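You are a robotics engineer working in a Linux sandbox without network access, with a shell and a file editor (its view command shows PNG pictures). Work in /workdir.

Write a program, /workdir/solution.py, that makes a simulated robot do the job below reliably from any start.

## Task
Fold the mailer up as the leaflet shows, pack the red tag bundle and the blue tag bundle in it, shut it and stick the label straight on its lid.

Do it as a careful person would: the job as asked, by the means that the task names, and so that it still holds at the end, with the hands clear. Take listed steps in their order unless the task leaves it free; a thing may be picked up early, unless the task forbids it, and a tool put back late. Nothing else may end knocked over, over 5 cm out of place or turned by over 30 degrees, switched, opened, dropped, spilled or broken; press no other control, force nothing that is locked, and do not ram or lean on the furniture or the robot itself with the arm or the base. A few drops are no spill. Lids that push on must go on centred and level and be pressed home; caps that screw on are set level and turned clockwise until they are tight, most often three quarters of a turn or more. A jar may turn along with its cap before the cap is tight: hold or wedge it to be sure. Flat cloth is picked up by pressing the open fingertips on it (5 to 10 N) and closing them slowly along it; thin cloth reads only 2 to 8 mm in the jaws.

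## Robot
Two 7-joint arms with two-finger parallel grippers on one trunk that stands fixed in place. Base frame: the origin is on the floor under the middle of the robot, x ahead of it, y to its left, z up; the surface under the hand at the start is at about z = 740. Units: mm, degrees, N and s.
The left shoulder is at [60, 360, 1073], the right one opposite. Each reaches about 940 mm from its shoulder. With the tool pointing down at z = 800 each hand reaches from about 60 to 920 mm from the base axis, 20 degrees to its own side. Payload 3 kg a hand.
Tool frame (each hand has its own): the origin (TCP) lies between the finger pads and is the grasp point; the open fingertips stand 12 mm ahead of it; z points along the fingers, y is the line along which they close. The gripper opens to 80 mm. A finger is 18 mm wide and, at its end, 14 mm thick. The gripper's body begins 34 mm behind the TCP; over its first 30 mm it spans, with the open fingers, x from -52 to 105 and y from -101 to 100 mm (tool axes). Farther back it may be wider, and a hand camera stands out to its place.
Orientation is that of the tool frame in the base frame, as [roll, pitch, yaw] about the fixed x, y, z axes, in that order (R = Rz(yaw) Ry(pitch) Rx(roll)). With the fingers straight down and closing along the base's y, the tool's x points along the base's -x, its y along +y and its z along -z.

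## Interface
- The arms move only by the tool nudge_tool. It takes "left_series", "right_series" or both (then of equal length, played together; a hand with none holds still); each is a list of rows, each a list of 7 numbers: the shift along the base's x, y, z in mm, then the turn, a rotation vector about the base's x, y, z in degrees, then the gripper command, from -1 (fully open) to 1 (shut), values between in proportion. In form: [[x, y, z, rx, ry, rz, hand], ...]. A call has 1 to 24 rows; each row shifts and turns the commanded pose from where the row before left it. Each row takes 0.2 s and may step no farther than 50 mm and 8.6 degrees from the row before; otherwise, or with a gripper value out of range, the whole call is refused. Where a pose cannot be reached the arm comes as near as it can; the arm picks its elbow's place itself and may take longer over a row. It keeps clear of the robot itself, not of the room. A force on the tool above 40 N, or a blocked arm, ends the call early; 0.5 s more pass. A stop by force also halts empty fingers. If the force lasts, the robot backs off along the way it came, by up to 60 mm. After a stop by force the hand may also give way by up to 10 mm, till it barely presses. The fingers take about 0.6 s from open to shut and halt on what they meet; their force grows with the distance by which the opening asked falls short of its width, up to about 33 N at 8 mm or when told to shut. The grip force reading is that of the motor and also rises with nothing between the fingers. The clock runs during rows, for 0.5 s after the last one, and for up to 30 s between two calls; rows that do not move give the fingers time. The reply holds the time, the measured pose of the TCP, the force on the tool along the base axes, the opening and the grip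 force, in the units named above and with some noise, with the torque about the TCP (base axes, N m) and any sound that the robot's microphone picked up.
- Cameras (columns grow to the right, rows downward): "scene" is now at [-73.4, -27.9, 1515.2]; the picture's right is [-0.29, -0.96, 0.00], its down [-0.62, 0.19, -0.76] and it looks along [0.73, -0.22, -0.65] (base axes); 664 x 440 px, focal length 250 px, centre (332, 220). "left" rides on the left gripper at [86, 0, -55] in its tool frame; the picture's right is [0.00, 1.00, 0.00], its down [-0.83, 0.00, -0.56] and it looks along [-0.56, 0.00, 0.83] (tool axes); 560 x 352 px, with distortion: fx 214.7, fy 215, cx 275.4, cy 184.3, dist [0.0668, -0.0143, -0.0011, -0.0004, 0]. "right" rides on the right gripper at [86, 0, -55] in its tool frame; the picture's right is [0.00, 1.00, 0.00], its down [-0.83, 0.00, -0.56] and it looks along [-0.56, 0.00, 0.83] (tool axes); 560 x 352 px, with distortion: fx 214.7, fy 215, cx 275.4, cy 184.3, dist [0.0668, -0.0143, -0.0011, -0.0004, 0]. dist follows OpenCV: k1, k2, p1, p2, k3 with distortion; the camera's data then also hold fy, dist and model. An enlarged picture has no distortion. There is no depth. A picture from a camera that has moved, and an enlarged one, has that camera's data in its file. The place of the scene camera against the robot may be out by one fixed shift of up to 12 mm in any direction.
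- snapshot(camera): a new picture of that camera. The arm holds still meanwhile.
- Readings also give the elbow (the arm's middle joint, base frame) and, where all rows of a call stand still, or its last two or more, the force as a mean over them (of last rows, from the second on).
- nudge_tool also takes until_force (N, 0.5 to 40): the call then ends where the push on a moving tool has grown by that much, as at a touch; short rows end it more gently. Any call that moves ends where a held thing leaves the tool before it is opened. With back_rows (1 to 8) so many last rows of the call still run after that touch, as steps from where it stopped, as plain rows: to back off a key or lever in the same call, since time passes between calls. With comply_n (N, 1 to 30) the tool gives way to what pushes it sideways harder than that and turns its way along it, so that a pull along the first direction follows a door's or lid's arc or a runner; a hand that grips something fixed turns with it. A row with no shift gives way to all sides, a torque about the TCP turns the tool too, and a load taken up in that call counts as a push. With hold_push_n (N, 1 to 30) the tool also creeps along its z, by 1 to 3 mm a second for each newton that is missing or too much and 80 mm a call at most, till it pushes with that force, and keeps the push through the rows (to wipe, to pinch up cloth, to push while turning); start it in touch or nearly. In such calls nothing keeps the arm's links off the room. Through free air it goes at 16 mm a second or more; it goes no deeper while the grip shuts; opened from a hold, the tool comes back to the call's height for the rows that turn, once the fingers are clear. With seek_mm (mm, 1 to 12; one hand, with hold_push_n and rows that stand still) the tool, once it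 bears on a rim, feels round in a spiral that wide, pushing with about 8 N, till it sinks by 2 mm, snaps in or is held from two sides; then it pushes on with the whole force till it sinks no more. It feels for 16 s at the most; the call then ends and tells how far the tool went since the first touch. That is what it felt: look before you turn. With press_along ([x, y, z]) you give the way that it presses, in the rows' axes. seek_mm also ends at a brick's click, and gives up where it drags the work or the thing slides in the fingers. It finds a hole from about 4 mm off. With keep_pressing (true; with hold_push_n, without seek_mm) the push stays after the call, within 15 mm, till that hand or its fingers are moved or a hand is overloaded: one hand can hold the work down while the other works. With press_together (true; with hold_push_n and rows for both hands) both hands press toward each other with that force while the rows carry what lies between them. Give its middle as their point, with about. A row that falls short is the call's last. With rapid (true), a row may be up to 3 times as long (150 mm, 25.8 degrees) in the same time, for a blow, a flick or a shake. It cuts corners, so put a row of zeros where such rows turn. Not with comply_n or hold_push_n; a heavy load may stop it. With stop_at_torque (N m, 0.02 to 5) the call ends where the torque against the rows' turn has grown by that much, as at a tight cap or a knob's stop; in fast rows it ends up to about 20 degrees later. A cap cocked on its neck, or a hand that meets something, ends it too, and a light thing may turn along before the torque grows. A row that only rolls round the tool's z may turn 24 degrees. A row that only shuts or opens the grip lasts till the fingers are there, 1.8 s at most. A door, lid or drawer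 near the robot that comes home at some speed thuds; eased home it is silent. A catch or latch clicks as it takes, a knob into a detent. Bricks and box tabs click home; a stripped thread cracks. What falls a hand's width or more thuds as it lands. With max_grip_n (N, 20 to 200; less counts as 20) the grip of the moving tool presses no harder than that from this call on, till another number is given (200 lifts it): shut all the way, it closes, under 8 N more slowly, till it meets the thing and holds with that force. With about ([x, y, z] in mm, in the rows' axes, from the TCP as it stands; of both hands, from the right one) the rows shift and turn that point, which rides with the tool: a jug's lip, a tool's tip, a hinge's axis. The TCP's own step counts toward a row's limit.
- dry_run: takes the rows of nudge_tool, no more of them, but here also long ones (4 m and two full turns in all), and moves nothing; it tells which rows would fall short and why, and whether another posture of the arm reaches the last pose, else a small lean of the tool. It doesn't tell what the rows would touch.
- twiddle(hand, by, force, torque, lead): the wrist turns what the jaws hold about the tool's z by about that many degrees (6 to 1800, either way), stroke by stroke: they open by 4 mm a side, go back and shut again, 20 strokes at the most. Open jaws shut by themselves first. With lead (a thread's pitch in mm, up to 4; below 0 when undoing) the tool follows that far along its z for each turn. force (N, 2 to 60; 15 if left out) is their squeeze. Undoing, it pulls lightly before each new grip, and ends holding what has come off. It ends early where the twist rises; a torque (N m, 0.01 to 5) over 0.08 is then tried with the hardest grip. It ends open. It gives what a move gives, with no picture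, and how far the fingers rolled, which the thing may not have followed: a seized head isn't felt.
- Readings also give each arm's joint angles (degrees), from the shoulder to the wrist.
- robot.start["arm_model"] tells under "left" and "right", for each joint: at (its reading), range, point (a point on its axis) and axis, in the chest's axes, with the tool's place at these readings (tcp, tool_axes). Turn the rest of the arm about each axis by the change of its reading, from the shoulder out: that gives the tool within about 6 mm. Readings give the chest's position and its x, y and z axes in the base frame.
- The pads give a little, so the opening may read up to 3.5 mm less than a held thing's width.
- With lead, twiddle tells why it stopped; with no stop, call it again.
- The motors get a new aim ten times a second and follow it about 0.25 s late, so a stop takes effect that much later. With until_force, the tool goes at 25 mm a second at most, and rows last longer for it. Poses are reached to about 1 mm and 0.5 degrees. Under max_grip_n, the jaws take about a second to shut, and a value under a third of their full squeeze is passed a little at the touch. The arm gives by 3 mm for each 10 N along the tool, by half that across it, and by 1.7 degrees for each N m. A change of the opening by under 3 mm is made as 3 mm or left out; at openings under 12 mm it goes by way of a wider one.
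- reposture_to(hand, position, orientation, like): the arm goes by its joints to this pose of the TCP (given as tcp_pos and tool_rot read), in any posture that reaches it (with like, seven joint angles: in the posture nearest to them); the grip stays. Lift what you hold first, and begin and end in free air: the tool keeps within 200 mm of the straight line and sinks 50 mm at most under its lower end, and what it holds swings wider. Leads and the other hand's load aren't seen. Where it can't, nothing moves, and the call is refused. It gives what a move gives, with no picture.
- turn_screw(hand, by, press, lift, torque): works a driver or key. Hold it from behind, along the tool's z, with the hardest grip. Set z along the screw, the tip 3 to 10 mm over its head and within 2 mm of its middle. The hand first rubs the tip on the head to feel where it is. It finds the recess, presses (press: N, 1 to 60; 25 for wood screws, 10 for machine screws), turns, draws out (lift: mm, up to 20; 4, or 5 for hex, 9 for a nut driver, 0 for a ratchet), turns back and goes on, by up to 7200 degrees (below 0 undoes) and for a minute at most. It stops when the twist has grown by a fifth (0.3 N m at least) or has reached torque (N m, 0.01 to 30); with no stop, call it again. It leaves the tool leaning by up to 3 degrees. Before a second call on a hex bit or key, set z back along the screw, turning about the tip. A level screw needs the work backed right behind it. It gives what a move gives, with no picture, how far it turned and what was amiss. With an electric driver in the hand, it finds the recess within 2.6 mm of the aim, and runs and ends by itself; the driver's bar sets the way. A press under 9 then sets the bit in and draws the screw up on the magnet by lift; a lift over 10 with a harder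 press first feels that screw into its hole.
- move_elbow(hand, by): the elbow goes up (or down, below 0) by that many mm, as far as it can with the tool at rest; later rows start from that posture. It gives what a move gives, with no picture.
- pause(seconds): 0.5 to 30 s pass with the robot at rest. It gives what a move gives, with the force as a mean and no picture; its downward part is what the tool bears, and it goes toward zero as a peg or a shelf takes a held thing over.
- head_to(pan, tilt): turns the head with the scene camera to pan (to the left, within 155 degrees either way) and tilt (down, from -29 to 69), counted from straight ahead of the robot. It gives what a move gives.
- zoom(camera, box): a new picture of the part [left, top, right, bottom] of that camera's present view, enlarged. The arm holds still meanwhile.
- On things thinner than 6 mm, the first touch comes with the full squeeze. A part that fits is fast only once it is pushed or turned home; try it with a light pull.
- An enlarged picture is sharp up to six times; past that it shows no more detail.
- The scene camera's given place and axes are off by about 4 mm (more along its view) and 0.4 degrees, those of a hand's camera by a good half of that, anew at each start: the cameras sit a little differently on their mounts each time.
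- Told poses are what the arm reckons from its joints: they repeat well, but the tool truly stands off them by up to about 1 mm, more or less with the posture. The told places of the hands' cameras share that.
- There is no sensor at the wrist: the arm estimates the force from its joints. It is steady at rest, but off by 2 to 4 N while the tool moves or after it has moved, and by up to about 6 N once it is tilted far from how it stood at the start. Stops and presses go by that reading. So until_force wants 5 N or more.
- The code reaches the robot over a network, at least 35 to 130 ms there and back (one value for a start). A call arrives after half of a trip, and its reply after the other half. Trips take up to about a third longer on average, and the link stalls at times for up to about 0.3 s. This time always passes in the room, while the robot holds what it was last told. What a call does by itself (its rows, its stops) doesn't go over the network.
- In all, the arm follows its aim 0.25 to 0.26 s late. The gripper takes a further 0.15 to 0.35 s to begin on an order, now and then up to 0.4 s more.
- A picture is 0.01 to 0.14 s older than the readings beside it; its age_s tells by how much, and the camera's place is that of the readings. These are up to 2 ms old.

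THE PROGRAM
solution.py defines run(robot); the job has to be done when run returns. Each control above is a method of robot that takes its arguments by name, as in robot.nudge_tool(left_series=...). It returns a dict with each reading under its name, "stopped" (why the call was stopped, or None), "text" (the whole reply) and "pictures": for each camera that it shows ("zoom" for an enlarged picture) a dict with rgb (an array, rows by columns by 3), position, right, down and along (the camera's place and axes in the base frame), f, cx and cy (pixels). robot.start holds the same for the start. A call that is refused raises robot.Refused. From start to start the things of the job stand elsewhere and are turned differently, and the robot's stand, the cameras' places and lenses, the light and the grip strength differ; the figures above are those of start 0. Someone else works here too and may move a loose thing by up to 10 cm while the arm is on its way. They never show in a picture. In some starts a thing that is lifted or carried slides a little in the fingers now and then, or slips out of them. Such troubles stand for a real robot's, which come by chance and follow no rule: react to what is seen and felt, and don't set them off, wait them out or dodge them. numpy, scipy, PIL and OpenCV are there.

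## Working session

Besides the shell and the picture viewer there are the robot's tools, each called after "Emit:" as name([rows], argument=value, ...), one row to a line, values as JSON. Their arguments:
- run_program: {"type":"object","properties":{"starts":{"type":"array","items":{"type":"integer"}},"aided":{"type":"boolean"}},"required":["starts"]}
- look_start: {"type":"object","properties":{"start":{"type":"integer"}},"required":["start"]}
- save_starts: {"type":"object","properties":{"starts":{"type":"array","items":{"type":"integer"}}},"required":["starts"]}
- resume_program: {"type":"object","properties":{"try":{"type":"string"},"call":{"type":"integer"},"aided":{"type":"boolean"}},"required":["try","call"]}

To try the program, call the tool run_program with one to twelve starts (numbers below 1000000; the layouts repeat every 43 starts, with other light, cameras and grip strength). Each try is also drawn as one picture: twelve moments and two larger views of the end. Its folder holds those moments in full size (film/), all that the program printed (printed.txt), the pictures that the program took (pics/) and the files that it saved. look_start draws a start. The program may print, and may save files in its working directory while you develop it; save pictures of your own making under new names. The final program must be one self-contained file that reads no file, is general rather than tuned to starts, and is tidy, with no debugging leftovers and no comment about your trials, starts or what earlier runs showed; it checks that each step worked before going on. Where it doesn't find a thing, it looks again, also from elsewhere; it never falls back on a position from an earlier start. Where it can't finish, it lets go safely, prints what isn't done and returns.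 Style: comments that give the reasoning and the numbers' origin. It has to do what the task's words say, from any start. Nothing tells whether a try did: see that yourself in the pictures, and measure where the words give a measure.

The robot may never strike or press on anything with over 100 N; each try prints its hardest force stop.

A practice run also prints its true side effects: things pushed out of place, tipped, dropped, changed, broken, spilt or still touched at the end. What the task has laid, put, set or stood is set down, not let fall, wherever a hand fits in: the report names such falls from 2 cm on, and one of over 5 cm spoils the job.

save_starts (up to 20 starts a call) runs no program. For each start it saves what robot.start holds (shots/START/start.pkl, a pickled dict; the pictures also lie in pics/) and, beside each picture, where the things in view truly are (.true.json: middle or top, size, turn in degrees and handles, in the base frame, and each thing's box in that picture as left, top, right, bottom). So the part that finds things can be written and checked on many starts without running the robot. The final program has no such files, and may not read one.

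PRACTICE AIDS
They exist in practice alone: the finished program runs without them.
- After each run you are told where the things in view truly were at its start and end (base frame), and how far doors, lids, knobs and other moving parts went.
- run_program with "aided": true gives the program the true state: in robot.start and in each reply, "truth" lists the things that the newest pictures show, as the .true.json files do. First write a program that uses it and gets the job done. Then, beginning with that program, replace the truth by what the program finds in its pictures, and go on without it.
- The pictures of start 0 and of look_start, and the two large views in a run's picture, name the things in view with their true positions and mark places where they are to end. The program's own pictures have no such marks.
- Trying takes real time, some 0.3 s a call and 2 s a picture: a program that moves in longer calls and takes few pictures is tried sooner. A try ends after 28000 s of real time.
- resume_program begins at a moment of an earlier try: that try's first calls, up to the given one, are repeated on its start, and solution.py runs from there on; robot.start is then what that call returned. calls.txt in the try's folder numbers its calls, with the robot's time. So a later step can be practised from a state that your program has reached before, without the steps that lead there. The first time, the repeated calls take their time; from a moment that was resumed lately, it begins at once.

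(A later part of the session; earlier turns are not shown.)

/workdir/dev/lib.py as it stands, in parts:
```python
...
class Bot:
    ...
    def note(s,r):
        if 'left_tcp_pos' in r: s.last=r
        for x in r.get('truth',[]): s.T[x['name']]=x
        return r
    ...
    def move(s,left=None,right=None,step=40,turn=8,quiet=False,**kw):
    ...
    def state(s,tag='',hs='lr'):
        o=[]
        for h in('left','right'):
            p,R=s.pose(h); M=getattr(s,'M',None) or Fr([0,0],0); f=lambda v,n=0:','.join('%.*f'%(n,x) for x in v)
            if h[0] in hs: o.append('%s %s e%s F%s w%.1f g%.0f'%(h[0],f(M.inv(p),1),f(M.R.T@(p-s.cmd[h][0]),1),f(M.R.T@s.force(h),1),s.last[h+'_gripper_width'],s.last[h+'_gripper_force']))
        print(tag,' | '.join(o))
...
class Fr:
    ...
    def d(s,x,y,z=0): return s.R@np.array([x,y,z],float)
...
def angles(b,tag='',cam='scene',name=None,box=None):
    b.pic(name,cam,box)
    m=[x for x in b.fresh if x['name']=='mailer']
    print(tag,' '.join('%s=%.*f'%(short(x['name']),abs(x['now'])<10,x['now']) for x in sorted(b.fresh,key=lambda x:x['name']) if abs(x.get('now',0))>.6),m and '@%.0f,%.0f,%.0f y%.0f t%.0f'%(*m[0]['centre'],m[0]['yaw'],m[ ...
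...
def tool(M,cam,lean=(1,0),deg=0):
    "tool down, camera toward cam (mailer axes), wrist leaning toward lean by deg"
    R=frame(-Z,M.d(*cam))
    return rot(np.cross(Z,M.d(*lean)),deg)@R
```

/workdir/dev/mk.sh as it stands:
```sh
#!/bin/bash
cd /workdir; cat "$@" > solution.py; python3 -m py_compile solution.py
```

```bash
cd /workdir; tail -3 runs/024_start9/calls.txt; cat > dev/e4.py <<'E'
def run(robot):
    b=Bot(robot)
    b.M=M=Fr([561.5,-145],-88)
    RL=tool(M,(-1,0),(-1,0),35); RR=tool(M,(0,-1),(1,0),0)
    u=lambda a: np.array([np.cos(np.radians(a)),np.sin(np.radians(a))])
    y=78
    def arc(a,r=36):
        # corner of the shut fingers on the outer face of the ear
        e=np.array([85,1.3])+r*u(a)+1.3*u(a-90)
        if a<=90: return (M(e[0]+14,y,e[1]+12.3),RR,0)
        e=np.array([85,1.3])+50.5*u(a)+1.3*u(a-90)
        if a<=125: return (M(e[0]+14,y,e[1]-8+12.3),RR,0)
        e=np.array([85,1.3])+r*u(a)+1.3*u(a-90)
        return (M(e[0]-14,y,e[1]+12.3),RR,0)
    b.move(left=(M(-75,y,150),RL,40),right=(M(170,y,150),RR,0))
    b.move(left=(M(-75,y,30),RL,40),right=(M(170,y,28),RR,0))
    b.move(left=[(M(-75,y,8),)]*3,right=(M(145,y,28),),step=4); b.state('hold')
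    def fold(top,wait,lo=40):
        b.move(right=[arc(x) for x in np.linspace(lo,top,int(abs(top-lo)//8)+2)]+[(None,)])
        if wait: b.r.pause(seconds=wait)
        b.state(top,'r'); angles(b,'   ','right')
        b.move(right=[arc(x) for x in np.linspace(top,30,int(abs(top-30)//8)+2)]+[(None,)]); angles(b,'   rel','right')
    fold(76,0); fold(76,30); fold(90,0);  fold(90,0); fold(110,0); fold(125,0); fold(125,30); fold(150,0); fold(175,0)
E
dev/mk.sh dev/lib.py dev/e4.py
```

```text
32 75.3 s pause
33 75.5 s snapshot
34 76.9 s nudge_tool
```

Emit:
resume_program(try="024_start9", call=34, aided=true)

```text
start 9: the program ran to its end; ended at 203 s after 41 calls; force stops 0; side effects: order box is still touched; order box back is still touched; order box lid is still touched; picture: runs/025_start9/film.png
truly, at the start (base frame, mm): mailer middle [561.0, -145.0, 741.0], turned -88.0 degrees; red tag bundle middle [630.0, 182.0, 748.0], turned -117.0 degrees; mailer inside top [565.0, -145.0, 743.0], turned -88.0 degrees; blue tag bundle middle [755.0, 134.0, 748.0], turned -159.0 degrees; label middle [728.0, -439.0, 815.0], turned -119.0 degrees; mailer right back ear middle [646.0, -251.0, 741.0], turned to 0.0 degrees (shut 90.0, open 0.0); mailer right wall top middle [566.0, -294.0, 741.0], turned to 0.0 degrees (shut 90.0, open 0.0); mailer right inner wall middle [567.0, -326.0, 741.0], turned to 0.0 degrees (shut 90.0, open 0.0); mailer right outer wall middle [565.0, -262.0, 741.0], turned to -0.0 degrees (shut 90.0, open 0.0); mailer right lid wing middle [728.0, -238.0, 741.0], turned to 0.0 degrees (shut 90.0, open 0.0); mailer right front ear middle [483.0, -257.0, 741.0], turned to -0.0 degrees (shut 90.0, open 0.0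); mailer back wall middle [644.0, -143.0, 741.0], turned to -0.0 degrees (shut 90.0, open 0.0); label feeder middle [764.0, -458.0, 777.0], turned -119.0 degrees; mailer lid middle [724.0, -140.0, 741.0], turned to -0.0 degrees (shut 90.0, open 0.0); mailer left inner wall middle [555.0, 35.0, 741.0], turned to 0.0 degrees (shut 90.0, open 0.0); mailer front wall middle [479.0, -148.0, 741.0], turned to 0.0 degrees (shut 90.0, open 0.0)
truly, at the end (base frame, mm): mailer middle [564.0, -145.0, 742.0], turned -88.0 degrees; red tag bundle middle [630.0, 182.0, 748.0], turned -117.0 degrees; mailer inside top [568.0, -145.0, 743.0], turned -88.0 degrees; blue tag bundle middle [755.0, 134.0, 748.0], turned -159.0 degrees; label middle [728.0, -439.0, 815.0], turned -119.0 degrees; mailer left back ear middle [641.0, -34.0, 742.0], turned to 0.0 degrees (shut 90.0, open 0.0); mailer right back ear middle [648.0, -225.0, 765.0], turned to 95.8 degrees (shut 90.0, open 0.0); mailer back wall middle [646.0, -142.0, 741.0], turned to -0.0 degrees (shut 90.0, open 0.0); mailer right outer wall middle [568.0, -262.0, 742.0], turned to 0.0 degrees (shut 90.0, open 0.0); mailer right wall top middle [569.0, -294.0, 742.0], turned to -0.0 degrees (shut 90.0, open 0.0); mailer left outer wall middle [559.0, -28.0, 742.0], turned to 0.0 degrees (shut 90.0, open 0.0); mailer left lid wing middle [724.0, -41.0, 742.0], turned to 0.1 degrees (shut 90.0, open 0.0); mailer right inner wall middle [570.0, -325.0, 742.0], turned to -0.0 degrees (shut 90.0, open 0.0); mailer right lid wing middle [731.0, -237.0, 742.0], turned to 0.0 degrees (shut 90.0, open 0.0); mailer left wall top middle [558.0, 4.0, 742.0], turned to -0.0 degrees (shut 90.0, open 0.0); mailer lid middle [727.0,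 -139.0, 742.0], turned to 0.0 degrees (shut 90.0, open 0.0)
truly, parts that move: mailer right back ear turns from 90 (shut) to 0 (open) degrees: 0 at the start, 0 to 172 on the way, 95.8 at the end; mailer right wall top turns from 90 (shut) to 0 (open) degrees: 0 at the start, 0 to 0 on the way, -0 at the end; mailer right inner wall turns from 90 (shut) to 0 (open) degrees: 0 at the start, 0 to 0 on the way, -0 at the end; mailer right outer wall turns from 90 (shut) to 0 (open) degrees: -0 at the start, -0 to -0 on the way, 0 at the end; mailer right lid wing turns from 90 (shut) to 0 (open) degrees: 0 at the start, 0 to 0 on the way, 0 at the end; mailer right front ear turns from 90 (shut) to 0 (open) degrees: -0 at the start, -0 to 37.7 on the way, 14.1 at the end; mailer back wall turns from 90 (shut) to 0 (open) degrees: -0 at the start, -0 to -0 on the way, -0 at the end; mailer lid turns from 90 (shut) to 0 (open) degrees: -0 at the start, -0 to -0 on the way, 0 at the end
hold l -74.5,78.6,17.2 e0.5,0.6,9.2 F-2.8,-3.5,17.0 w40.0 g0 | r 144.2,78.3,28.6 e-0.8,0.3,0.6 F1.4,-0.1,-1.1 w0.0 g29
76 r 108.3,77.9,48.2 e-0.7,-0.1,-0.0 F-0.1,-0.3,0.0 w0.0 g29
    RBE=81 @562,-145,742 y-88 t0
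   rel RBE=49 @562,-145,742 y-88 t0
76 r 108.8,78.5,48.1 e-0.2,0.5,-0.1 F0.4,-0.2,-0.8 w0.0 g29
    RBE=81 @562,-145,742 y-88 t0
   rel RBE=50 @563,-145,742 y-88 t0
90 r 99.9,78.5,49.6 e-0.4,0.5,0.0 F2.6,2.0,1.6 w0.0 g29
    RBE=92 @563,-145,742 y-88 t0
   rel RBE=49 @563,-146,742 y-88 t0
90 r 100.2,78.7,50.1 e-0.1,0.7,0.5 F0.2,-1.3,-0.4 w0.0 g29
    RBE=92 @563,-146,742 y-88 t0
   rel RBE=50 @563,-146,742 y-88 t0
110 r 82.7,78.2,53.7 e-0.3,0.2,0.2 F2.3,1.0,2.8 w0.0 g29
    RBE=115 @563,-146,742 y-88 t0
   rel RBE=50 @563,-146,742 y-88 t0
125 r 70.4,78.4,47.7 e-0.7,0.4,-0.0 F0.9,0.6,0.6 w0.0 g29
    RBE=133 @563,-146,742 y-88 t0
   rel RBE=70 @563,-146,742 y-88 t0
125 r 70.7,78.9,47.4 e-0.4,0.9,-0.3 F2.1,0.5,1.4 w0.0 g29
    RBE=133 @563,-146,742 y-88 t0
   rel RBE=79 @563,-146,742 y-88 t0
150 r 42.3,79.5,34.5 e1.8,1.5,1.8 F7.0,0.4,5.5 w0.0 g29
    RBE=158 @563,-146,742 y-88 t0
   rel RBE=87 @563,-146,742 y-88 t0
175 r 39.9,81.0,22.4 e4.7,3.0,4.4 F12.7,0.1,9.9 w0.0 g30
    RBE=172 @564,-145,742 y-88 t0
   rel RBE=96 @564,-145,742 y-88 t0
```

```bash
cd /workdir; python3 - <<'E'
s=open('dev/e4.py').read()
i=s.index('    def fold')
s=s[:i]+'''    def fold(top,wait,lo=40):
        b.move(right=[arc(x) for x in np.linspace(lo,top,int(abs(top-lo)//12)+2)]+[(None,)])
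        angles(b,'%d'%wait,'right')
        while wait>0: b.r.pause(seconds=min(wait,30)); wait-=30
        b.move(right=(M(160,y,48),),step=20); angles(b,'   rel','right')
    for w in (0,0,5,10,15,30,60,120): fold(110,w)
    for k in range(3): b.r.pause(seconds=30); angles(b,'   free','right')
'''
open('dev/e4.py','w').write(s)
E
dev/mk.sh dev/lib.py dev/e4.py
```

```text
(no output)
```

Emit:
resume_program(try="024_start9", call=34, aided=true)

```text
start 9: the program ran to its end; ended at 453 s after 51 calls; force stops 0; side effects: order box is still touched; order box back is still touched; order box lid is still touched; picture: runs/026_start9/film.png
truly, at the start (base frame, mm): mailer middle [561.0, -145.0, 741.0], turned -88.0 degrees; red tag bundle middle [630.0, 182.0, 748.0], turned -117.0 degrees; mailer inside top [565.0, -145.0, 743.0], turned -88.0 degrees; blue tag bundle middle [755.0, 134.0, 748.0], turned -159.0 degrees; label middle [728.0, -439.0, 815.0], turned -119.0 degrees; mailer right back ear middle [646.0, -251.0, 741.0], turned to 0.0 degrees (shut 90.0, open 0.0); mailer right wall top middle [566.0, -294.0, 741.0], turned to 0.0 degrees (shut 90.0, open 0.0); mailer right inner wall middle [567.0, -326.0, 741.0], turned to 0.0 degrees (shut 90.0, open 0.0); mailer right outer wall middle [565.0, -262.0, 741.0], turned to -0.0 degrees (shut 90.0, open 0.0); mailer right lid wing middle [728.0, -238.0, 741.0], turned to 0.0 degrees (shut 90.0, open 0.0); mailer right front ear middle [483.0, -257.0, 741.0], turned to -0.0 degrees (shut 90.0, open 0.0); mailer back wall middle [644.0, -143.0, 741.0], turned to -0.0 degrees (shut 90.0, open 0.0); label feeder middle [764.0, -458.0, 777.0], turned -119.0 degrees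; mailer lid middle [724.0, -140.0, 741.0], turned to -0.0 degrees (shut 90.0, open 0.0); mailer left inner wall middle [555.0, 35.0, 741.0], turned to 0.0 degrees (shut 90.0, open 0.0); mailer front wall middle [479.0, -148.0, 741.0], turned to 0.0 degrees (shut 90.0, open 0.0)
truly, at the end (base frame, mm): mailer middle [563.0, -145.0, 742.0], turned -88.0 degrees; red tag bundle middle [630.0, 182.0, 748.0], turned -117.0 degrees; mailer inside top [567.0, -145.0, 743.0], turned -88.0 degrees; blue tag bundle middle [755.0, 134.0, 748.0], turned -159.0 degrees; label middle [728.0, -439.0, 815.0], turned -119.0 degrees; mailer left back ear middle [641.0, -34.0, 742.0], turned to 0.1 degrees (shut 90.0, open 0.0); mailer right back ear middle [647.0, -237.0, 763.0], turned to 67.5 degrees (shut 90.0, open 0.0); mailer back wall middle [646.0, -143.0, 741.0], turned to -0.0 degrees (shut 90.0, open 0.0); mailer left outer wall middle [560.0, -28.0, 742.0], turned to 0.0 degrees (shut 90.0, open 0.0); mailer left lid wing middle [724.0, -43.0, 742.0], turned to 0.0 degrees (shut 90.0, open 0.0); mailer right wall top middle [567.0, -294.0, 742.0], turned to 0.0 degrees (shut 90.0, open 0.0); mailer right inner wall middle [568.0, -325.0, 742.0], turned to 0.0 degrees (shut 90.0, open 0.0); mailer right outer wall middle [566.0, -262.0, 742.0], turned to -0.0 degrees (shut 90.0, open 0.0); mailer left wall top middle [559.0, 4.0, 742.0], turned to -0.0 degrees (shut 90.0, open 0.0); mailer lid middle [727.0, -141.0, 742.0], turned to 0.1 degrees (shut 90.0, open 0.0); mailer right lid wing middle [730.0, -238.0, 742.0], turned to 0.1 degrees (shut 90.0, open 0.0)
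truly, parts that move: mailer right back ear turns from 90 (shut) to 0 (open) degrees: 0 at the start, 0 to 115.1 on the way, 67.5 at the end; mailer right wall top turns from 90 (shut) to 0 (open) degrees: 0 at the start, 0 to 0 on the way, 0 at the end; mailer right inner wall turns from 90 (shut) to 0 (open) degrees: 0 at the start, 0 to 0 on the way, 0 at the end; mailer right outer wall turns from 90 (shut) to 0 (open) degrees: -0 at the start, -0 to -0 on the way, -0 at the end; mailer right lid wing turns from 90 (shut) to 0 (open) degrees: 0 at the start, 0 to 0.1 on the way, 0.1 at the end; mailer right front ear turns from 90 (shut) to 0 (open) degrees: -0 at the start, -0 to -0 on the way, -0 at the end; mailer back wall turns from 90 (shut) to 0 (open) degrees: -0 at the start, -0 to -0 on the way, -0 at the end; mailer lid turns from 90 (shut) to 0 (open) degrees: -0 at the start, -0 to 0.1 on the way, 0.1 at the end
hold l -74.5,78.6,17.2 e0.5,0.6,9.2 F-2.8,-3.5,17.0 w40.0 g0 | r 144.2,78.3,28.6 e-0.8,0.3,0.6 F1.4,-0.1,-1.1 w0.0 g29
0 RBE=115 @562,-145,742 y-88 t0
   rel RBE=58 @562,-145,742 y-88 t0
0 RBE=115 @562,-145,742 y-88 t0
   rel RBE=61 @562,-145,742 y-88 t0
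5 RBE=115 @562,-145,742 y-88 t0
   rel RBE=67 @562,-145,742 y-88 t0
10 RBE=115 @562,-145,742 y-88 t0
   rel RBE=67 @563,-145,742 y-88 t0
15 RBE=114 @563,-145,742 y-88 t0
   rel RBE=67 @563,-145,742 y-88 t0
30 RBE=115 @563,-145,742 y-88 t0
   rel RBE=68 @563,-145,742 y-88 t0
60 RBE=114 @563,-145,742 y-88 t0
   rel RBE=68 @563,-145,742 y-88 t0
120 RBE=114 @563,-145,742 y-88 t0
   rel RBE=68 @563,-145,742 y-88 t0
   free RBE=68 @563,-145,742 y-88 t0
   free RBE=68 @563,-145,742 y-88 t0
   free RBE=68 @563,-145,742 y-88 t0
```

```bash
cd /workdir; cat > dev/e4.py <<'E'
def run(robot):
    b=Bot(robot)
    m=b.T['mailer']; b.M=M=Fr(m['centre'],m['yaw'])
    RL=tool(M,(-1,0),(-1,0),20); RR=tool(M,(1,0),(0,-1),4)
    u=lambda a: np.array([np.cos(np.radians(a)),np.sin(np.radians(a))])
    x=22
    def arc(a,pre=3.5):
        e=np.array([54,1.3])+(57-pre)*u(a)+1.3*u(a-90)
        sg=np.sign(M.d(0,-1)@RR[:,1])
        return (M(x,-e[0],e[1]-.3)-RR@np.array([0,40*sg,12.3]),RR,80)
    p,_,_=arc(0,-8)
    b.move(left=(M(-47,10,150),RL,80),right=(p+Z*150,RR,80))
    b.move(left=(M(-47,10,30),),right=(p+Z*20,RR,80))
    b.move(left=[(M(-47,10,5),)]*3,right=arc(0,-8),step=4); b.state('hold')
    b.move(right=[arc(0)]*3); b.state('in')
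    last=0
    for a in (12,25,40,60,80):
        b.move(right=[arc(x) for x in np.linspace(last,a,int(abs(a-last)//6)+1)[1:]]+[(None,)]); last=a
        b.state(a); angles(b,'   ','right')
    b.move(right=(b.cmd['right'][0]+M.d(0,-50,0),),step=10); b.state('out');angles(b,'   ','right')
E
dev/mk.sh dev/lib.py dev/e4.py
```

```text
(no output)
```

Emit:
run_program(starts=[9], aided=true)

```text
start 9: the program ran to its end; ended at 17 s after 16 calls; force stops 0; side effects: order box is still touched; order box back is still touched; picture: runs/027_start9/film.png
truly, at the start (base frame, mm): mailer middle [561.0, -145.0, 741.0], turned -88.0 degrees; red tag bundle middle [630.0, 182.0, 748.0], turned -117.0 degrees; mailer inside top [565.0, -145.0, 743.0], turned -88.0 degrees; blue tag bundle middle [755.0, 134.0, 748.0], turned -159.0 degrees; label middle [728.0, -439.0, 815.0], turned -119.0 degrees; mailer right back ear middle [646.0, -251.0, 741.0], turned to 0.0 degrees (shut 90.0, open 0.0); mailer right wall top middle [566.0, -294.0, 741.0], turned to 0.0 degrees (shut 90.0, open 0.0); mailer right inner wall middle [567.0, -326.0, 741.0], turned to 0.0 degrees (shut 90.0, open 0.0); mailer right outer wall middle [565.0, -262.0, 741.0], turned to -0.0 degrees (shut 90.0, open 0.0); mailer right lid wing middle [728.0, -238.0, 741.0], turned to 0.0 degrees (shut 90.0, open 0.0); mailer right front ear middle [483.0, -257.0, 741.0], turned to -0.0 degrees (shut 90.0, open 0.0); mailer back wall middle [644.0, -143.0, 741.0], turned to -0.0 degrees (shut 90.0, open 0.0); label feeder middle [764.0, -458.0, 777.0], turned -119.0 degrees; mailer lid middle [724.0, -140.0, 741.0], turned to -0.0 degrees (shut 90.0, open 0.0); mailer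 left inner wall middle [555.0, 35.0, 741.0], turned to 0.0 degrees (shut 90.0, open 0.0); mailer front wall middle [479.0, -148.0, 741.0], turned to 0.0 degrees (shut 90.0, open 0.0)
truly, at the end (base frame, mm): mailer middle [562.0, -146.0, 741.0], turned -88.0 degrees; red tag bundle middle [630.0, 182.0, 748.0], turned -117.0 degrees; mailer inside top [566.0, -146.0, 743.0], turned -88.0 degrees; blue tag bundle middle [755.0, 134.0, 748.0], turned -159.0 degrees; mailer front wall middle [480.0, -149.0, 742.0], turned to 0.7 degrees (shut 90.0, open 0.0); mailer left outer wall middle [558.0, -29.0, 742.0], turned to 0.0 degrees (shut 90.0, open 0.0); mailer back wall middle [645.0, -143.0, 741.0], turned to -0.0 degrees (shut 90.0, open 0.0); mailer left back ear middle [639.0, -35.0, 742.0], turned to 0.0 degrees (shut 90.0, open 0.0); mailer left wall top middle [557.0, 2.0, 742.0], turned to -0.0 degrees (shut 90.0, open 0.0); mailer right front ear middle [485.0, -258.0, 742.0], turned to 0.0 degrees (shut 90.0, open 0.0); mailer left front ear middle [477.0, -41.0, 742.0], turned to 0.0 degrees (shut 90.0, open 0.0); mailer left inner wall middle [556.0, 34.0, 742.0], turned to -0.0 degrees (shut 90.0, open 0.0); mailer right outer wall middle [566.0, -263.0, 742.0], turned to 0.0 degrees (shut 90.0, open 0.0); mailer lid middle [726.0, -140.0, 741.0], turned to 0.0 degrees (shut 90.0, open 0.0); mailer left lid wing middle [723.0, -43.0, 742.0], turned to 0.0 degrees (shut 90.0, open 0.0); mailer right wall top middle [568.0, -295.0, 742.0], turned to -0.0 degrees (shut 90.0, open 0.0)
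truly, parts that move: mailer right back ear turns from 90 (shut) to 0 (open) degrees: 0 at the start, 0 to 0 on the way, 0 at the end; mailer right wall top turns from 90 (shut) to 0 (open) degrees: 0 at the start, 0 to 0 on the way, -0 at the end; mailer right inner wall turns from 90 (shut) to 0 (open) degrees: 0 at the start, 0 to 0 on the way, 0 at the end; mailer right outer wall turns from 90 (shut) to 0 (open) degrees: -0 at the start, -0 to -0 on the way, 0 at the end; mailer right lid wing turns from 90 (shut) to 0 (open) degrees: 0 at the start, 0 to 0 on the way, 0 at the end; mailer right front ear turns from 90 (shut) to 0 (open) degrees: -0 at the start, -0 to -0 on the way, 0 at the end; mailer back wall turns from 90 (shut) to 0 (open) degrees: -0 at the start, -0 to -0 on the way, -0 at the end; mailer lid turns from 90 (shut) to 0 (open) degrees: -0 at the start, -0 to -0 on the way, 0 at the end
hold l -47.2,10.9,16.8 e-0.2,0.9,11.8 F-7.5,-5.6,22.6 w80.0 g0 | r 21.7,-80.6,15.4 e-0.3,-0.7,0.6 F1.2,-0.6,4.7 w80.0 g0
in l -47.1,11.2,16.8 e-0.1,1.2,11.8 F-7.0,-6.1,23.5 w80.0 g0 | r 21.9,-70.3,15.7 e-0.1,-1.9,0.9 F-0.9,-4.8,5.4 w80.0 g0
12 l -47.1,11.4,17.1 e-0.1,1.4,12.1 F-6.8,-5.4,23.7 w80.0 g0 | r 21.6,-67.9,25.6 e-0.4,-0.3,-0.3 F-0.4,0.5,-0.6 w80.0 g0
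    FW=0.7 @562,-146,741 y-88 t0
25 l -47.1,11.4,17.1 e-0.1,1.4,12.1 F-6.6,-5.5,23.8 w80.0 g0 | r 22.3,-64.4,37.3 e0.3,-0.4,-0.2 F1.6,-1.1,-0.8 w80.0 g0
    FW=0.7 @562,-146,741 y-88 t0
40 l -47.1,11.5,17.1 e-0.1,1.5,12.1 F-6.6,-5.5,23.8 w80.0 g0 | r 22.0,-57.4,49.0 e0.0,-0.6,-0.5 F0.7,1.5,-0.7 w80.0 g0
    FW=0.7 @562,-146,741 y-88 t0
60 l -47.0,11.4,17.1 e-0.0,1.4,12.1 F-6.5,-5.3,23.8 w80.0 g0 | r 22.4,-43.8,61.2 e0.4,-1.0,-0.5 F0.8,-0.2,-0.1 w80.0 g0
    FW=0.7 @562,-146,741 y-88 t0
80 l -47.0,11.4,17.1 e-0.0,1.4,12.1 F-6.5,-5.3,23.8 w80.0 g0 | r 21.6,-26.3,68.2 e-0.4,-0.7,-0.3 F0.8,0.5,0.1 w80.0 g0
    FW=0.7 @562,-146,741 y-88 t0
out l -47.0,11.4,17.1 e-0.0,1.4,12.1 F-6.7,-5.2,24.0 w80.0 g0 | r 21.7,-75.5,68.6 e-0.3,0.0,0.1 F0.5,0.6,0.0 w80.0 g0
    FW=0.7 @562,-146,741 y-88 t0
```

```bash
cd /workdir; cat > dev/e4.py <<'E'
def run(robot):
    b=Bot(robot); angles(b,'s','left')
    m=b.T['mailer']; b.M=M=Fr(m['centre'],m['yaw'])
    RL=tool(M,(-1,0),(-1,0),20); RR=tool(M,(1,0),(0,-1),25)
    u=lambda a: np.array([np.cos(np.radians(a)),np.sin(np.radians(a))])
    x=22; sg=np.sign(M.d(0,-1)@RR[:,1])
    def arc(a,pre=1.5):
        e=np.array([54,1.3])+57*u(a)+1.3*u(a-90)
        return (M(x,-e[0],e[1])-RR@np.array([0,(40+pre)*sg,0]),RR,80)
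    p,_,_=arc(0,-8)
    b.move(left=(M(-47,10,150),RL,80),right=(p+Z*150,RR,80))
    b.move(left=(M(-47,10,30),),right=(p+Z*20,RR,80))
    b.move(left=[(M(-47,10,5),)]*3,right=arc(0,-8),step=4); b.state('hold')
    b.move(right=[arc(0)]*3); b.state('in')
    last=0
    for a in (6,12,20,30,45,60,75):
        b.move(right=[arc(x) for x in np.linspace(last,a,int(abs(a-last)//6)+1)[1:]]+[(None,)]*3); last=a
        b.state(a,'r'); angles(b,'   ','right')
    b.r.pause(seconds=5); b.note(b.r.pause(seconds=1)); b.state('5s','r')
    b.move(right=[(b.cmd['right'][0]+M.d(0,-50,0),)]*3,step=10); b.state('out');angles(b,'   ','right')
E
dev/mk.sh dev/lib.py dev/e4.py
```

```text
(no output)
```

Emit:
resume_program(try="013_start9", call=32, aided=true)

```text
start 9: the program ran to its end; ended at 56 s after 12 calls; force stops 1, the hardest at 40 N; side effects: order box is still touched; order box front is still touched; picture: runs/028_start9/film.png
truly, at the start (base frame, mm): mailer middle [561.0, -145.0, 741.0], turned -88.0 degrees; red tag bundle middle [630.0, 182.0, 748.0], turned -117.0 degrees; mailer inside top [565.0, -145.0, 743.0], turned -88.0 degrees; blue tag bundle middle [755.0, 134.0, 748.0], turned -159.0 degrees; label middle [728.0, -439.0, 815.0], turned -119.0 degrees; mailer right back ear middle [646.0, -251.0, 741.0], turned to 0.0 degrees (shut 90.0, open 0.0); mailer right wall top middle [566.0, -294.0, 741.0], turned to 0.0 degrees (shut 90.0, open 0.0); mailer right inner wall middle [567.0, -326.0, 741.0], turned to 0.0 degrees (shut 90.0, open 0.0); mailer right outer wall middle [565.0, -262.0, 741.0], turned to -0.0 degrees (shut 90.0, open 0.0); mailer right lid wing middle [728.0, -238.0, 741.0], turned to 0.0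 degrees (shut 90.0, open 0.0); mailer right front ear middle [483.0, -257.0, 741.0], turned to -0.0 degrees (shut 90.0, open 0.0); mailer back wall middle [644.0, -143.0, 741.0], turned to -0.0 degrees (shut 90.0, open 0.0); label feeder middle [764.0, -458.0, 777.0], turned -119.0 degrees; mailer lid middle [724.0, -140.0, 741.0], turned to -0.0 degrees (shut 90.0, open 0.0); mailer left inner wall middle [555.0, 35.0, 741.0], turned to 0.0 degrees (shut 90.0, open 0.0); mailer front wall middle [479.0, -148.0, 741.0], turned to 0.0 degrees (shut 90.0, open 0.0)
truly, at the end (base frame, mm): mailer middle [514.0, -145.0, 742.0], turned -88.0 degrees; red tag bundle middle [630.0, 182.0, 748.0], turned -117.0 degrees; mailer inside top [518.0, -144.0, 744.0], turned -88.0 degrees; blue tag bundle middle [755.0, 134.0, 748.0], turned -159.0 degrees; label middle [728.0, -439.0, 815.0], turned -119.0 degrees; mailer front wall middle [433.0, -148.0, 750.0], turned to 15.0 degrees (shut 90.0, open 0.0); mailer left outer wall middle [509.0, -28.0, 742.0], turned to 0.7 degrees (shut 90.0, open 0.0); mailer back wall middle [597.0, -141.0, 742.0], turned to 0.2 degrees (shut 90.0, open 0.0); mailer right front ear middle [439.0, -256.0, 750.0], turned to 0.0 degrees (shut 90.0, open 0.0); mailer left back ear middle [591.0, -33.0, 742.0], turned to 0.8 degrees (shut 90.0, open 0.0); mailer left wall top middle [508.0, 4.0, 742.0], turned to -0.0 degrees (shut 90.0, open 0.0); mailer left front ear middle [430.0, -39.0, 749.0], turned to 0.0 degrees (shut 90.0, open 0.0); mailer right outer wall middle [519.0, -261.0, 743.0], turned to 0.3 degrees (shut 90.0, open 0.0); mailer left inner wall middle [507.0, 35.0, 742.0], turned to -0.0 degrees (shut 90.0, open 0.0); mailer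 right wall top middle [521.0, -293.0, 743.0], turned to -0.3 degrees (shut 90.0, open 0.0); mailer lid middle [678.0, -137.0, 742.0], turned to 0.0 degrees (shut 90.0, open 0.0)
truly, parts that move: mailer right back ear turns from 90 (shut) to 0 (open) degrees: 0 at the start, 0 to 0 on the way, 0 at the end; mailer right wall top turns from 90 (shut) to 0 (open) degrees: 0 at the start, -0.3 to 0 on the way, -0.3 at the end; mailer right inner wall turns from 90 (shut) to 0 (open) degrees: 0 at the start, -0.3 to 0 on the way, -0.3 at the end; mailer right outer wall turns from 90 (shut) to 0 (open) degrees: -0 at the start, -0 to 0.3 on the way, 0.3 at the end; mailer right lid wing turns from 90 (shut) to 0 (open) degrees: 0 at the start, 0 to 0 on the way, 0 at the end; mailer right front ear turns from 90 (shut) to 0 (open) degrees: -0 at the start, -0 to -0 on the way, 0 at the end; mailer back wall turns from 90 (shut) to 0 (open) degrees: -0 at the start, -0 to 0.2 on the way, 0.2 at the end; mailer lid turns from 90 (shut) to 0 (open) degrees: -0 at the start, -0 to -0 on the way, 0 at the end
s  @510,-146,741 y-89 t0
hold l -46.7,9.6,16.8 e0.3,-0.4,11.8 F-7.3,-8.1,26.7 w80.0 g0 | r 21.4,-81.5,14.1 e-0.6,0.5,0.6 F0.7,1.0,0.5 w80.0 g0
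in l -46.6,9.9,16.8 e0.4,-0.1,11.8 F-6.9,-6.6,26.5 w80.0 g0 | r 21.5,-73.9,17.6 e-0.5,-0.5,0.1 F2.1,-0.1,0.9 w80.0 g0
6 r 22.0,-73.5,22.6 e0.0,-0.3,-0.9 F0.5,-1.7,-1.8 w80.0 g0
    FW=6.1 @511,-146,741 y-89 t0
12 r 22.0,-73.2,29.0 e0.0,-0.8,-0.4 F1.4,-1.8,-1.7 w80.0 g0
    FW=11 @511,-146,741 y-89 t0
20 r 21.6,-71.5,36.2 e-0.4,-1.1,-0.9 F1.3,-2.7,-4.0 w80.0 g0
    FW=18 @511,-146,741 y-89 t0
   ! ['stopped in row 2 (left hand): the force on the tool passed its limit at 40 N (the readings are from after the stop); the commanded pose is now the measured one']
ABORT l -46.6,11.4,17.5 e0.4,1.4,12.5 F-0.8,-0.3,2.2 w79.9 g0 | r 21.5,-70.6,37.9 e0.0,0.0,0.0 F-0.1,0.1,-1.6 w80.0 g0
```

```bash
cd /workdir; sed -i 's/M(-47,10,5),/M(-47,-5,9),/; s/M(-47,10,150)/M(-47,-5,150)/; s/M(-47,10,30)/M(-47,-5,30)/; s/b.state(a,.r.); angles/b.state(a); print("     T",b.last["left_torque"],b.last["right_torque"]); angles/; s/for a in (6,12,20,30,45,60,75)/for a in (12,20,25,30,45,60,75)/' dev/e4.py; dev/mk.sh dev/lib.py dev/e4.py
```

```text
(no output)
```

Emit:
resume_program(try="013_start9", call=32, aided=true)

```text
start 9: the program ran to its end; ended at 71 s after 23 calls; force stops 0; side effects: order box is still touched; order box front is still touched; picture: runs/029_start9/film.png
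truly, at the start (base frame, mm): mailer middle [561.0, -145.0, 741.0], turned -88.0 degrees; red tag bundle middle [630.0, 182.0, 748.0], turned -117.0 degrees; mailer inside top [565.0, -145.0, 743.0], turned -88.0 degrees; blue tag bundle middle [755.0, 134.0, 748.0], turned -159.0 degrees; label middle [728.0, -439.0, 815.0], turned -119.0 degrees; mailer right back ear middle [646.0, -251.0, 741.0], turned to 0.0 degrees (shut 90.0, open 0.0); mailer right wall top middle [566.0, -294.0, 741.0], turned to 0.0 degrees (shut 90.0, open 0.0); mailer right inner wall middle [567.0, -326.0, 741.0], turned to 0.0 degrees (shut 90.0, open 0.0); mailer right outer wall middle [565.0, -262.0, 741.0], turned to -0.0 degrees (shut 90.0, open 0.0); mailer right lid wing middle [728.0, -238.0, 741.0], turned to 0.0 degrees (shut 90.0, open 0.0); mailer right front ear middle [483.0, -257.0, 741.0], turned to -0.0 degrees (shut 90.0, open 0.0); mailer back wall middle [644.0, -143.0, 741.0], turned to -0.0 degrees (shut 90.0, open 0.0); label feeder middle [764.0, -458.0, 777.0], turned -119.0 degrees; mailer lid middle [724.0, -140.0, 741.0], turned to -0.0 degrees (shut 90.0, open 0.0); mailer left inner wall middle [555.0, 35.0, 741.0], turned to 0.0 degrees (shut 90.0, open 0.0); mailer front wall middle [479.0, -148.0, 741.0], turned to 0.0 degrees (shut 90.0, open 0.0)
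truly, at the end (base frame, mm): mailer middle [519.0, -138.0, 741.0], turned -82.0 degrees; red tag bundle middle [630.0, 182.0, 748.0], turned -117.0 degrees; mailer inside top [523.0, -137.0, 743.0], turned -82.0 degrees; blue tag bundle middle [755.0, 134.0, 748.0], turned -159.0 degrees; label middle [728.0, -439.0, 815.0], turned -119.0 degrees; mailer front wall middle [439.0, -148.0, 751.0], turned to 20.6 degrees (shut 90.0, open 0.0); mailer left outer wall middle [503.0, -22.0, 742.0], turned to 0.8 degrees (shut 90.0, open 0.0); mailer back wall middle [601.0, -127.0, 742.0], turned to 0.0 degrees (shut 90.0, open 0.0); mailer left front ear middle [426.0, -41.0, 751.0], turned to 0.0 degrees (shut 90.0, open 0.0); mailer right front ear middle [454.0, -256.0, 751.0], turned to 0.0 degrees (shut 90.0, open 0.0); mailer left wall top middle [499.0, 10.0, 742.0], turned to -0.0 degrees (shut 90.0, open 0.0); mailer left back ear middle [585.0, -20.0, 742.0], turned to 1.4 degrees (shut 90.0, open 0.0); mailer left inner wall middle [495.0, 41.0, 743.0], turned to -0.0 degrees (shut 90.0, open 0.0); mailer right outer wall middle [534.0, -254.0, 742.0], turned to 0.3 degrees (shut 90.0, open 0.0); mailer right back ear middle [614.0, -235.0, 742.0], turned to 0.0 degrees (shut 90.0, open 0.0); mailer lid middle [681.0, -116.0, 742.0], turned to 0.0 degrees (shut 90.0, open 0.0)
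truly, parts that move: mailer right back ear turns from 90 (shut) to 0 (open) degrees: 0 at the start, 0 to 0 on the way, 0 at the end; mailer right wall top turns from 90 (shut) to 0 (open) degrees: 0 at the start, -0.3 to 0 on the way, -0.3 at the end; mailer right inner wall turns from 90 (shut) to 0 (open) degrees: 0 at the start, -0.3 to 0 on the way, -0.3 at the end; mailer right outer wall turns from 90 (shut) to 0 (open) degrees: -0 at the start, -0 to 0.3 on the way, 0.3 at the end; mailer right lid wing turns from 90 (shut) to 0 (open) degrees: 0 at the start, 0 to 0 on the way, 0 at the end; mailer right front ear turns from 90 (shut) to 0 (open) degrees: -0 at the start, -0 to -0 on the way, 0 at the end; mailer back wall turns from 90 (shut) to 0 (open) degrees: -0 at the start, -0 to 0.1 on the way, 0 at the end; mailer lid turns from 90 (shut) to 0 (open) degrees: -0 at the start, -0 to -0 on the way, 0 at the end
s  @510,-146,741 y-89 t0
hold l -46.6,-5.3,16.9 e0.4,-0.3,7.9 F-2.9,-4.9,19.8 w80.0 g0 | r 21.3,-82.4,14.3 e-0.7,-0.4,0.8 F-1.8,-0.4,0.4 w80.0 g0
in l -46.6,-4.8,16.9 e0.4,0.2,7.9 F-2.7,-4.2,19.3 w80.0 g0 | r 21.7,-74.1,17.7 e-0.3,-0.7,0.2 F1.2,-1.8,-1.5 w80.0 g0
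12 l -46.8,-3.6,17.1 e0.2,1.4,8.1 F-2.1,-3.0,19.1 w79.9 g0 | r 21.9,-72.9,29.2 e-0.1,-0.5,-0.2 F0.1,-2.0,-1.8 w80.0 g0
     T [0.24, 0.45, 0.16] [0.04, -0.03, -0.15]
    FW=10 @512,-146,741 y-89 t0
20 l -47.1,-2.9,17.0 e-0.1,2.1,8.0 F-2.9,-0.7,18.1 w79.8 g0 | r 21.9,-71.1,36.3 e-0.1,-0.7,-0.8 F0.8,-2.8,-4.2 w80.0 g0
     T [0.02, 0.46, 0.22] [0.04, -0.07, -0.19]
    FW=16 @513,-145,741 y-89 t0
25 l -47.1,-2.9,17.0 e-0.1,2.1,8.0 F-2.9,-0.6,18.0 w79.8 g0 | r 21.9,-71.1,36.3 e-0.1,-0.7,-0.8 F0.6,-2.9,-4.1 w80.0 g0
     T [0.01, 0.45, 0.21] [0.03, -0.06, -0.16]
    FW=16 @513,-145,741 y-89 t0
30 l -47.1,-2.8,17.0 e-0.1,2.2,8.0 F-2.9,-0.7,17.8 w79.8 g0 | r 21.9,-71.1,36.3 e-0.1,-0.7,-0.8 F0.5,-2.9,-4.0 w80.0 g0
     T [0.02, 0.43, 0.23] [0.03, -0.08, -0.19]
    FW=16 @513,-145,741 y-89 t0
45 l -46.8,-1.9,17.5 e0.2,3.1,8.5 F-1.0,0.9,19.2 w79.3 g0 | r 21.9,-59.5,57.3 e-0.1,-1.9,-0.9 F2.8,-5.8,-2.1 w80.0 g0
     T [-0.03, 0.62, 0.19] [0.12, -0.07, -0.08]
    FW=40 @514,-145,741 y-88 t0
60 l -47.3,0.6,18.3 e-0.3,5.6,9.3 F-1.3,8.6,19.2 w79.0 g0 | r 22.3,-47.2,66.7 e0.3,-1.2,-0.9 F3.7,-6.7,-5.5 w80.0 g0
     T [0.13, 1.26, 0.11] [0.0, -0.25, -0.07]
    FW=52 @517,-142,742 y-86 t0
75 l -48.2,4.1,20.2 e-1.2,9.1,11.2 F-1.5,14.9,20.4 w78.4 g0 | r 22.2,-36.0,72.2 e0.2,-3.6,-1.4 F2.1,-11.5,-5.3 w80.0 g0
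     T [0.25, 1.36, 0.19] [-0.23, -0.05, -0.05]
    FW=55 LBE=2.3 LOW=2.5 @524,-136,745 y-81 t3
5s r 22.1,-35.9,72.3 e0.1,-3.5,-1.3 F1.9,-11.1,-4.9 w80.0 g0
out l -47.6,-1.1,16.9 e-0.6,3.9,7.9 F-4.5,3.0,18.8 w79.8 g0 | r 22.3,-81.9,73.7 e0.3,0.5,0.1 F1.6,0.4,-0.4 w80.0 g0
    FW=21 LBE=1.4 LOW=0.8 @519,-138,741 y-82 t0
```

```bash
cd /workdir; sed -i 's/M(-47,-5,/M(-47,14,/g; s/abs(a-last)\/\/6)+1/abs(a-last)\/\/6)+2/; s/for a in (12,20,25,30,45,60,75)/for a in (12,20,30,45,60,75,90)/; s/; print("     T",b.last\["left_torque"\],b.last\["right_torque"\])//' dev/e4.py; dev/mk.sh dev/lib.py dev/e4.py
```

```text
(no output)
```

Emit:
resume_program(try="013_start9", call=32, aided=true)

```text
start 9: the program ran to its end; ended at 72 s after 22 calls; force stops 1, the hardest at 40 N; side effects: order box is still touched; picture: runs/030_start9/film.png
truly, at the start (base frame, mm): mailer middle [561.0, -145.0, 741.0], turned -88.0 degrees; red tag bundle middle [630.0, 182.0, 748.0], turned -117.0 degrees; mailer inside top [565.0, -145.0, 743.0], turned -88.0 degrees; blue tag bundle middle [755.0, 134.0, 748.0], turned -159.0 degrees; label middle [728.0, -439.0, 815.0], turned -119.0 degrees; mailer right back ear middle [646.0, -251.0, 741.0], turned to 0.0 degrees (shut 90.0, open 0.0); mailer right wall top middle [566.0, -294.0, 741.0], turned to 0.0 degrees (shut 90.0, open 0.0); mailer right inner wall middle [567.0, -326.0, 741.0], turned to 0.0 degrees (shut 90.0, open 0.0); mailer right outer wall middle [565.0, -262.0, 741.0], turned to -0.0 degrees (shut 90.0, open 0.0); mailer right lid wing middle [728.0, -238.0, 741.0], turned to 0.0 degrees (shut 90.0, open 0.0); mailer right front ear middle [483.0, -257.0, 741.0], turned to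 -0.0 degrees (shut 90.0, open 0.0); mailer back wall middle [644.0, -143.0, 741.0], turned to -0.0 degrees (shut 90.0, open 0.0); label feeder middle [764.0, -458.0, 777.0], turned -119.0 degrees; mailer lid middle [724.0, -140.0, 741.0], turned to -0.0 degrees (shut 90.0, open 0.0); mailer left inner wall middle [555.0, 35.0, 741.0], turned to 0.0 degrees (shut 90.0, open 0.0); mailer front wall middle [479.0, -148.0, 741.0], turned to 0.0 degrees (shut 90.0, open 0.0)
truly, at the end (base frame, mm): mailer middle [526.0, -141.0, 741.0], turned -82.0 degrees; red tag bundle middle [630.0, 182.0, 748.0], turned -117.0 degrees; mailer inside top [529.0, -141.0, 743.0], turned -82.0 degrees; blue tag bundle middle [755.0, 134.0, 748.0], turned -159.0 degrees; label middle [728.0, -439.0, 815.0], turned -119.0 degrees; mailer front wall middle [448.0, -152.0, 756.0], turned to 30.9 degrees (shut 90.0, open 0.0); mailer left outer wall middle [509.0, -25.0, 742.0], turned to 0.7 degrees (shut 90.0, open 0.0); mailer back wall middle [607.0, -130.0, 741.0], turned to -0.0 degrees (shut 90.0, open 0.0); mailer left back ear middle [591.0, -22.0, 742.0], turned to 1.4 degrees (shut 90.0, open 0.0); mailer left front ear middle [434.0, -44.0, 755.0], turned to 0.2 degrees (shut 90.0, open 0.0); mailer left wall top middle [505.0, 6.0, 742.0], turned to 0.3 degrees (shut 90.0, open 0.0); mailer right front ear middle [464.0, -259.0, 755.0], turned to 0.0 degrees (shut 90.0, open 0.0); mailer right outer wall middle [542.0, -257.0, 742.0], turned to 0.2 degrees (shut 90.0, open 0.0); mailer left inner wall middle [501.0, 37.0, 743.0], turned to -0.0 degrees (shut 90.0, open 0.0); mailer right wall top middle [546.0, -289.0, 742.0], turned to -0.2 degrees (shut 90.0, open 0.0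); mailer lid middle [687.0, -119.0, 742.0], turned to 0.1 degrees (shut 90.0, open 0.0)
truly, parts that move: mailer right back ear turns from 90 (shut) to 0 (open) degrees: 0 at the start, 0 to 0 on the way, 0 at the end; mailer right wall top turns from 90 (shut) to 0 (open) degrees: 0 at the start, -0.3 to 0 on the way, -0.2 at the end; mailer right inner wall turns from 90 (shut) to 0 (open) degrees: 0 at the start, -0.3 to 0 on the way, -0.3 at the end; mailer right outer wall turns from 90 (shut) to 0 (open) degrees: -0 at the start, -0 to 0.3 on the way, 0.2 at the end; mailer right lid wing turns from 90 (shut) to 0 (open) degrees: 0 at the start, 0 to 0 on the way, 0 at the end; mailer right front ear turns from 90 (shut) to 0 (open) degrees: -0 at the start, -0 to -0 on the way, 0 at the end; mailer back wall turns from 90 (shut) to 0 (open) degrees: -0 at the start, -0.1 to -0 on the way, -0 at the end; mailer lid turns from 90 (shut) to 0 (open) degrees: -0 at the start, -0 to 0.2 on the way, 0.1 at the end
s  @510,-146,741 y-89 t0
hold l -46.7,14.4,16.8 e0.3,0.4,7.8 F-4.1,-4.6,18.2 w80.0 g0 | r 21.3,-82.2,14.6 e-0.7,-0.2,1.1 F-1.6,-0.5,0.4 w80.0 g0
in l -46.6,15.1,17.0 e0.4,1.1,8.0 F-3.5,-3.2,17.8 w80.0 g0 | r 22.1,-73.6,17.8 e0.1,-0.2,0.3 F0.8,-1.0,-1.1 w80.0 g0
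12 l -46.5,15.6,17.0 e0.5,1.6,8.0 F-3.0,-2.1,16.7 w80.0 g0 | r 22.1,-72.6,29.4 e0.1,-0.2,-0.0 F-0.1,-2.4,-2.3 w80.0 g0
    FW=11 @512,-147,741 y-89 t0
20 l -46.3,16.3,17.1 e0.7,2.3,8.1 F-2.5,-1.5,15.3 w79.9 g0 | r 22.1,-70.9,36.6 e0.1,-0.5,-0.5 F1.1,-1.5,-4.3 w80.0 g0
    FW=17 @513,-147,741 y-89 t0
30 l -46.4,16.5,17.1 e0.6,2.5,8.1 F-2.6,-1.3,15.0 w79.9 g0 | r 21.6,-67.4,46.1 e-0.4,-1.0,-0.1 F2.6,-3.3,-4.2 w80.0 g0
    FW=27 @513,-147,741 y-89 t0
45 l -45.7,16.9,17.0 e1.3,2.9,8.0 F-1.5,-1.2,17.0 w79.9 g0 | r 21.8,-58.8,58.3 e-0.2,-1.2,0.1 F1.7,-4.4,-2.3 w80.0 g0
    FW=42 @513,-147,741 y-89 t0
60 l -45.7,17.0,17.0 e1.3,3.0,8.0 F-1.4,-0.8,16.8 w79.9 g0 | r 21.3,-47.3,68.1 e-0.7,-1.3,0.5 F1.8,-5.5,-1.5 w80.0 g0
    FW=57 @513,-147,741 y-89 t0
75 l -47.6,22.1,18.5 e-0.6,8.1,9.5 F0.0,13.0,15.4 w80.0 g0 | r 21.6,-37.6,72.3 e-0.4,-5.2,-1.3 F2.6,-14.3,-4.0 w80.2 g0
    FW=58 LBE=2.0 LOW=2.1 @521,-146,745 y-86 t2
90 l -49.3,26.4,19.6 e-2.3,12.4,10.6 F-2.5,19.2,17.2 w80.0 g0 | r 23.0,-24.0,73.0 e1.0,-6.3,-2.8 F6.7,-19.2,-6.7 w80.2 g0
    FW=58 LBE=2.7 LOW=2.8 @533,-140,746 y-81 t3
5s r 23.0,-23.9,72.9 e1.0,-6.2,-2.9 F6.6,-18.8,-6.8 w80.2 g0
   ! ['stopped in row 4 (left hand): the force on the tool passed its limit at 40 N (the readings are from after the stop); the commanded pose is now the measured one']
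ABORT l -47.8,18.9,17.7 e-0.8,4.9,8.7 F-0.8,0.1,-1.3 w80.0 g0 | r 22.3,-38.3,75.4 e0.0,0.0,0.0 F-0.5,0.4,-0.5 w80.0 g0
```

```bash
cd /workdir; cat > dev/e4.py <<'E'
def run(robot):
    b=Bot(robot)
    b.M=M=Fr([561.5,-145],-88)
    u=lambda a: np.array([np.cos(np.radians(a)),np.sin(np.radians(a))])
    R0=tool(M,(0,-1))
    for y in (78,-78):
        b.move(right=(M(105,y,100),R0,0))
        for t in (0,6):
            b.move(right=[(M(105,y,14),)]*2,step=10)
            if t: b.r.pause(seconds=t)
            b.move(right=(M(105,y,100),),step=20); angles(b,'flat %d'%t,'right')
    b.move(right=(M(200,0,200),))
    # first lift: left hand at the front edge, right hand holds the back wall
    RH=tool(M,(0,1),(0,1),20); RL=tool(M,(-1,0),(0,-1),4)
    sg=np.sign(M.d(0,-1)@RL[:,1]); x=-22
    def arc(a,pre=3):
        f=min(a*.5,7)
        e=np.array([-54,1.3])+108*u(a)+(57-pre)*u(a+f)+1.3*u(a+f-90)
        return (M(x,-e[0],e[1]-.3)-RL@np.array([0,40*sg,12.3]),RL,80)
    p,_,_=arc(0,-8)
    b.move(left=(p+Z*150,RL,80))
    b.move(right=(M(x,96,200),RH,80))
    b.move(right=(M(x,96,30),),left=(p+Z*20,))
    b.move(right=[(M(x,96,9),)]*3,left=arc(0,-8),step=4); b.state('hold')
    b.move(left=[arc(0)]*3); b.state('in')
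    last=0
    for a in (4,10,16,24,32,40):
        b.move(left=[arc(x) for x in np.linspace(last,a,int(abs(a-last)//2)+2)[1:]]); last=a
        b.state(a,'l'); angles(b,'   ','left')
    b.r.pause(seconds=3)
    b.move(left=[(b.cmd['left'][0]+M.d(0,-60,0),)]*3,step=10); b.state('out');angles(b,'   ','left')
E
dev/mk.sh dev/lib.py dev/e4.py
```

```text
(no output)
```

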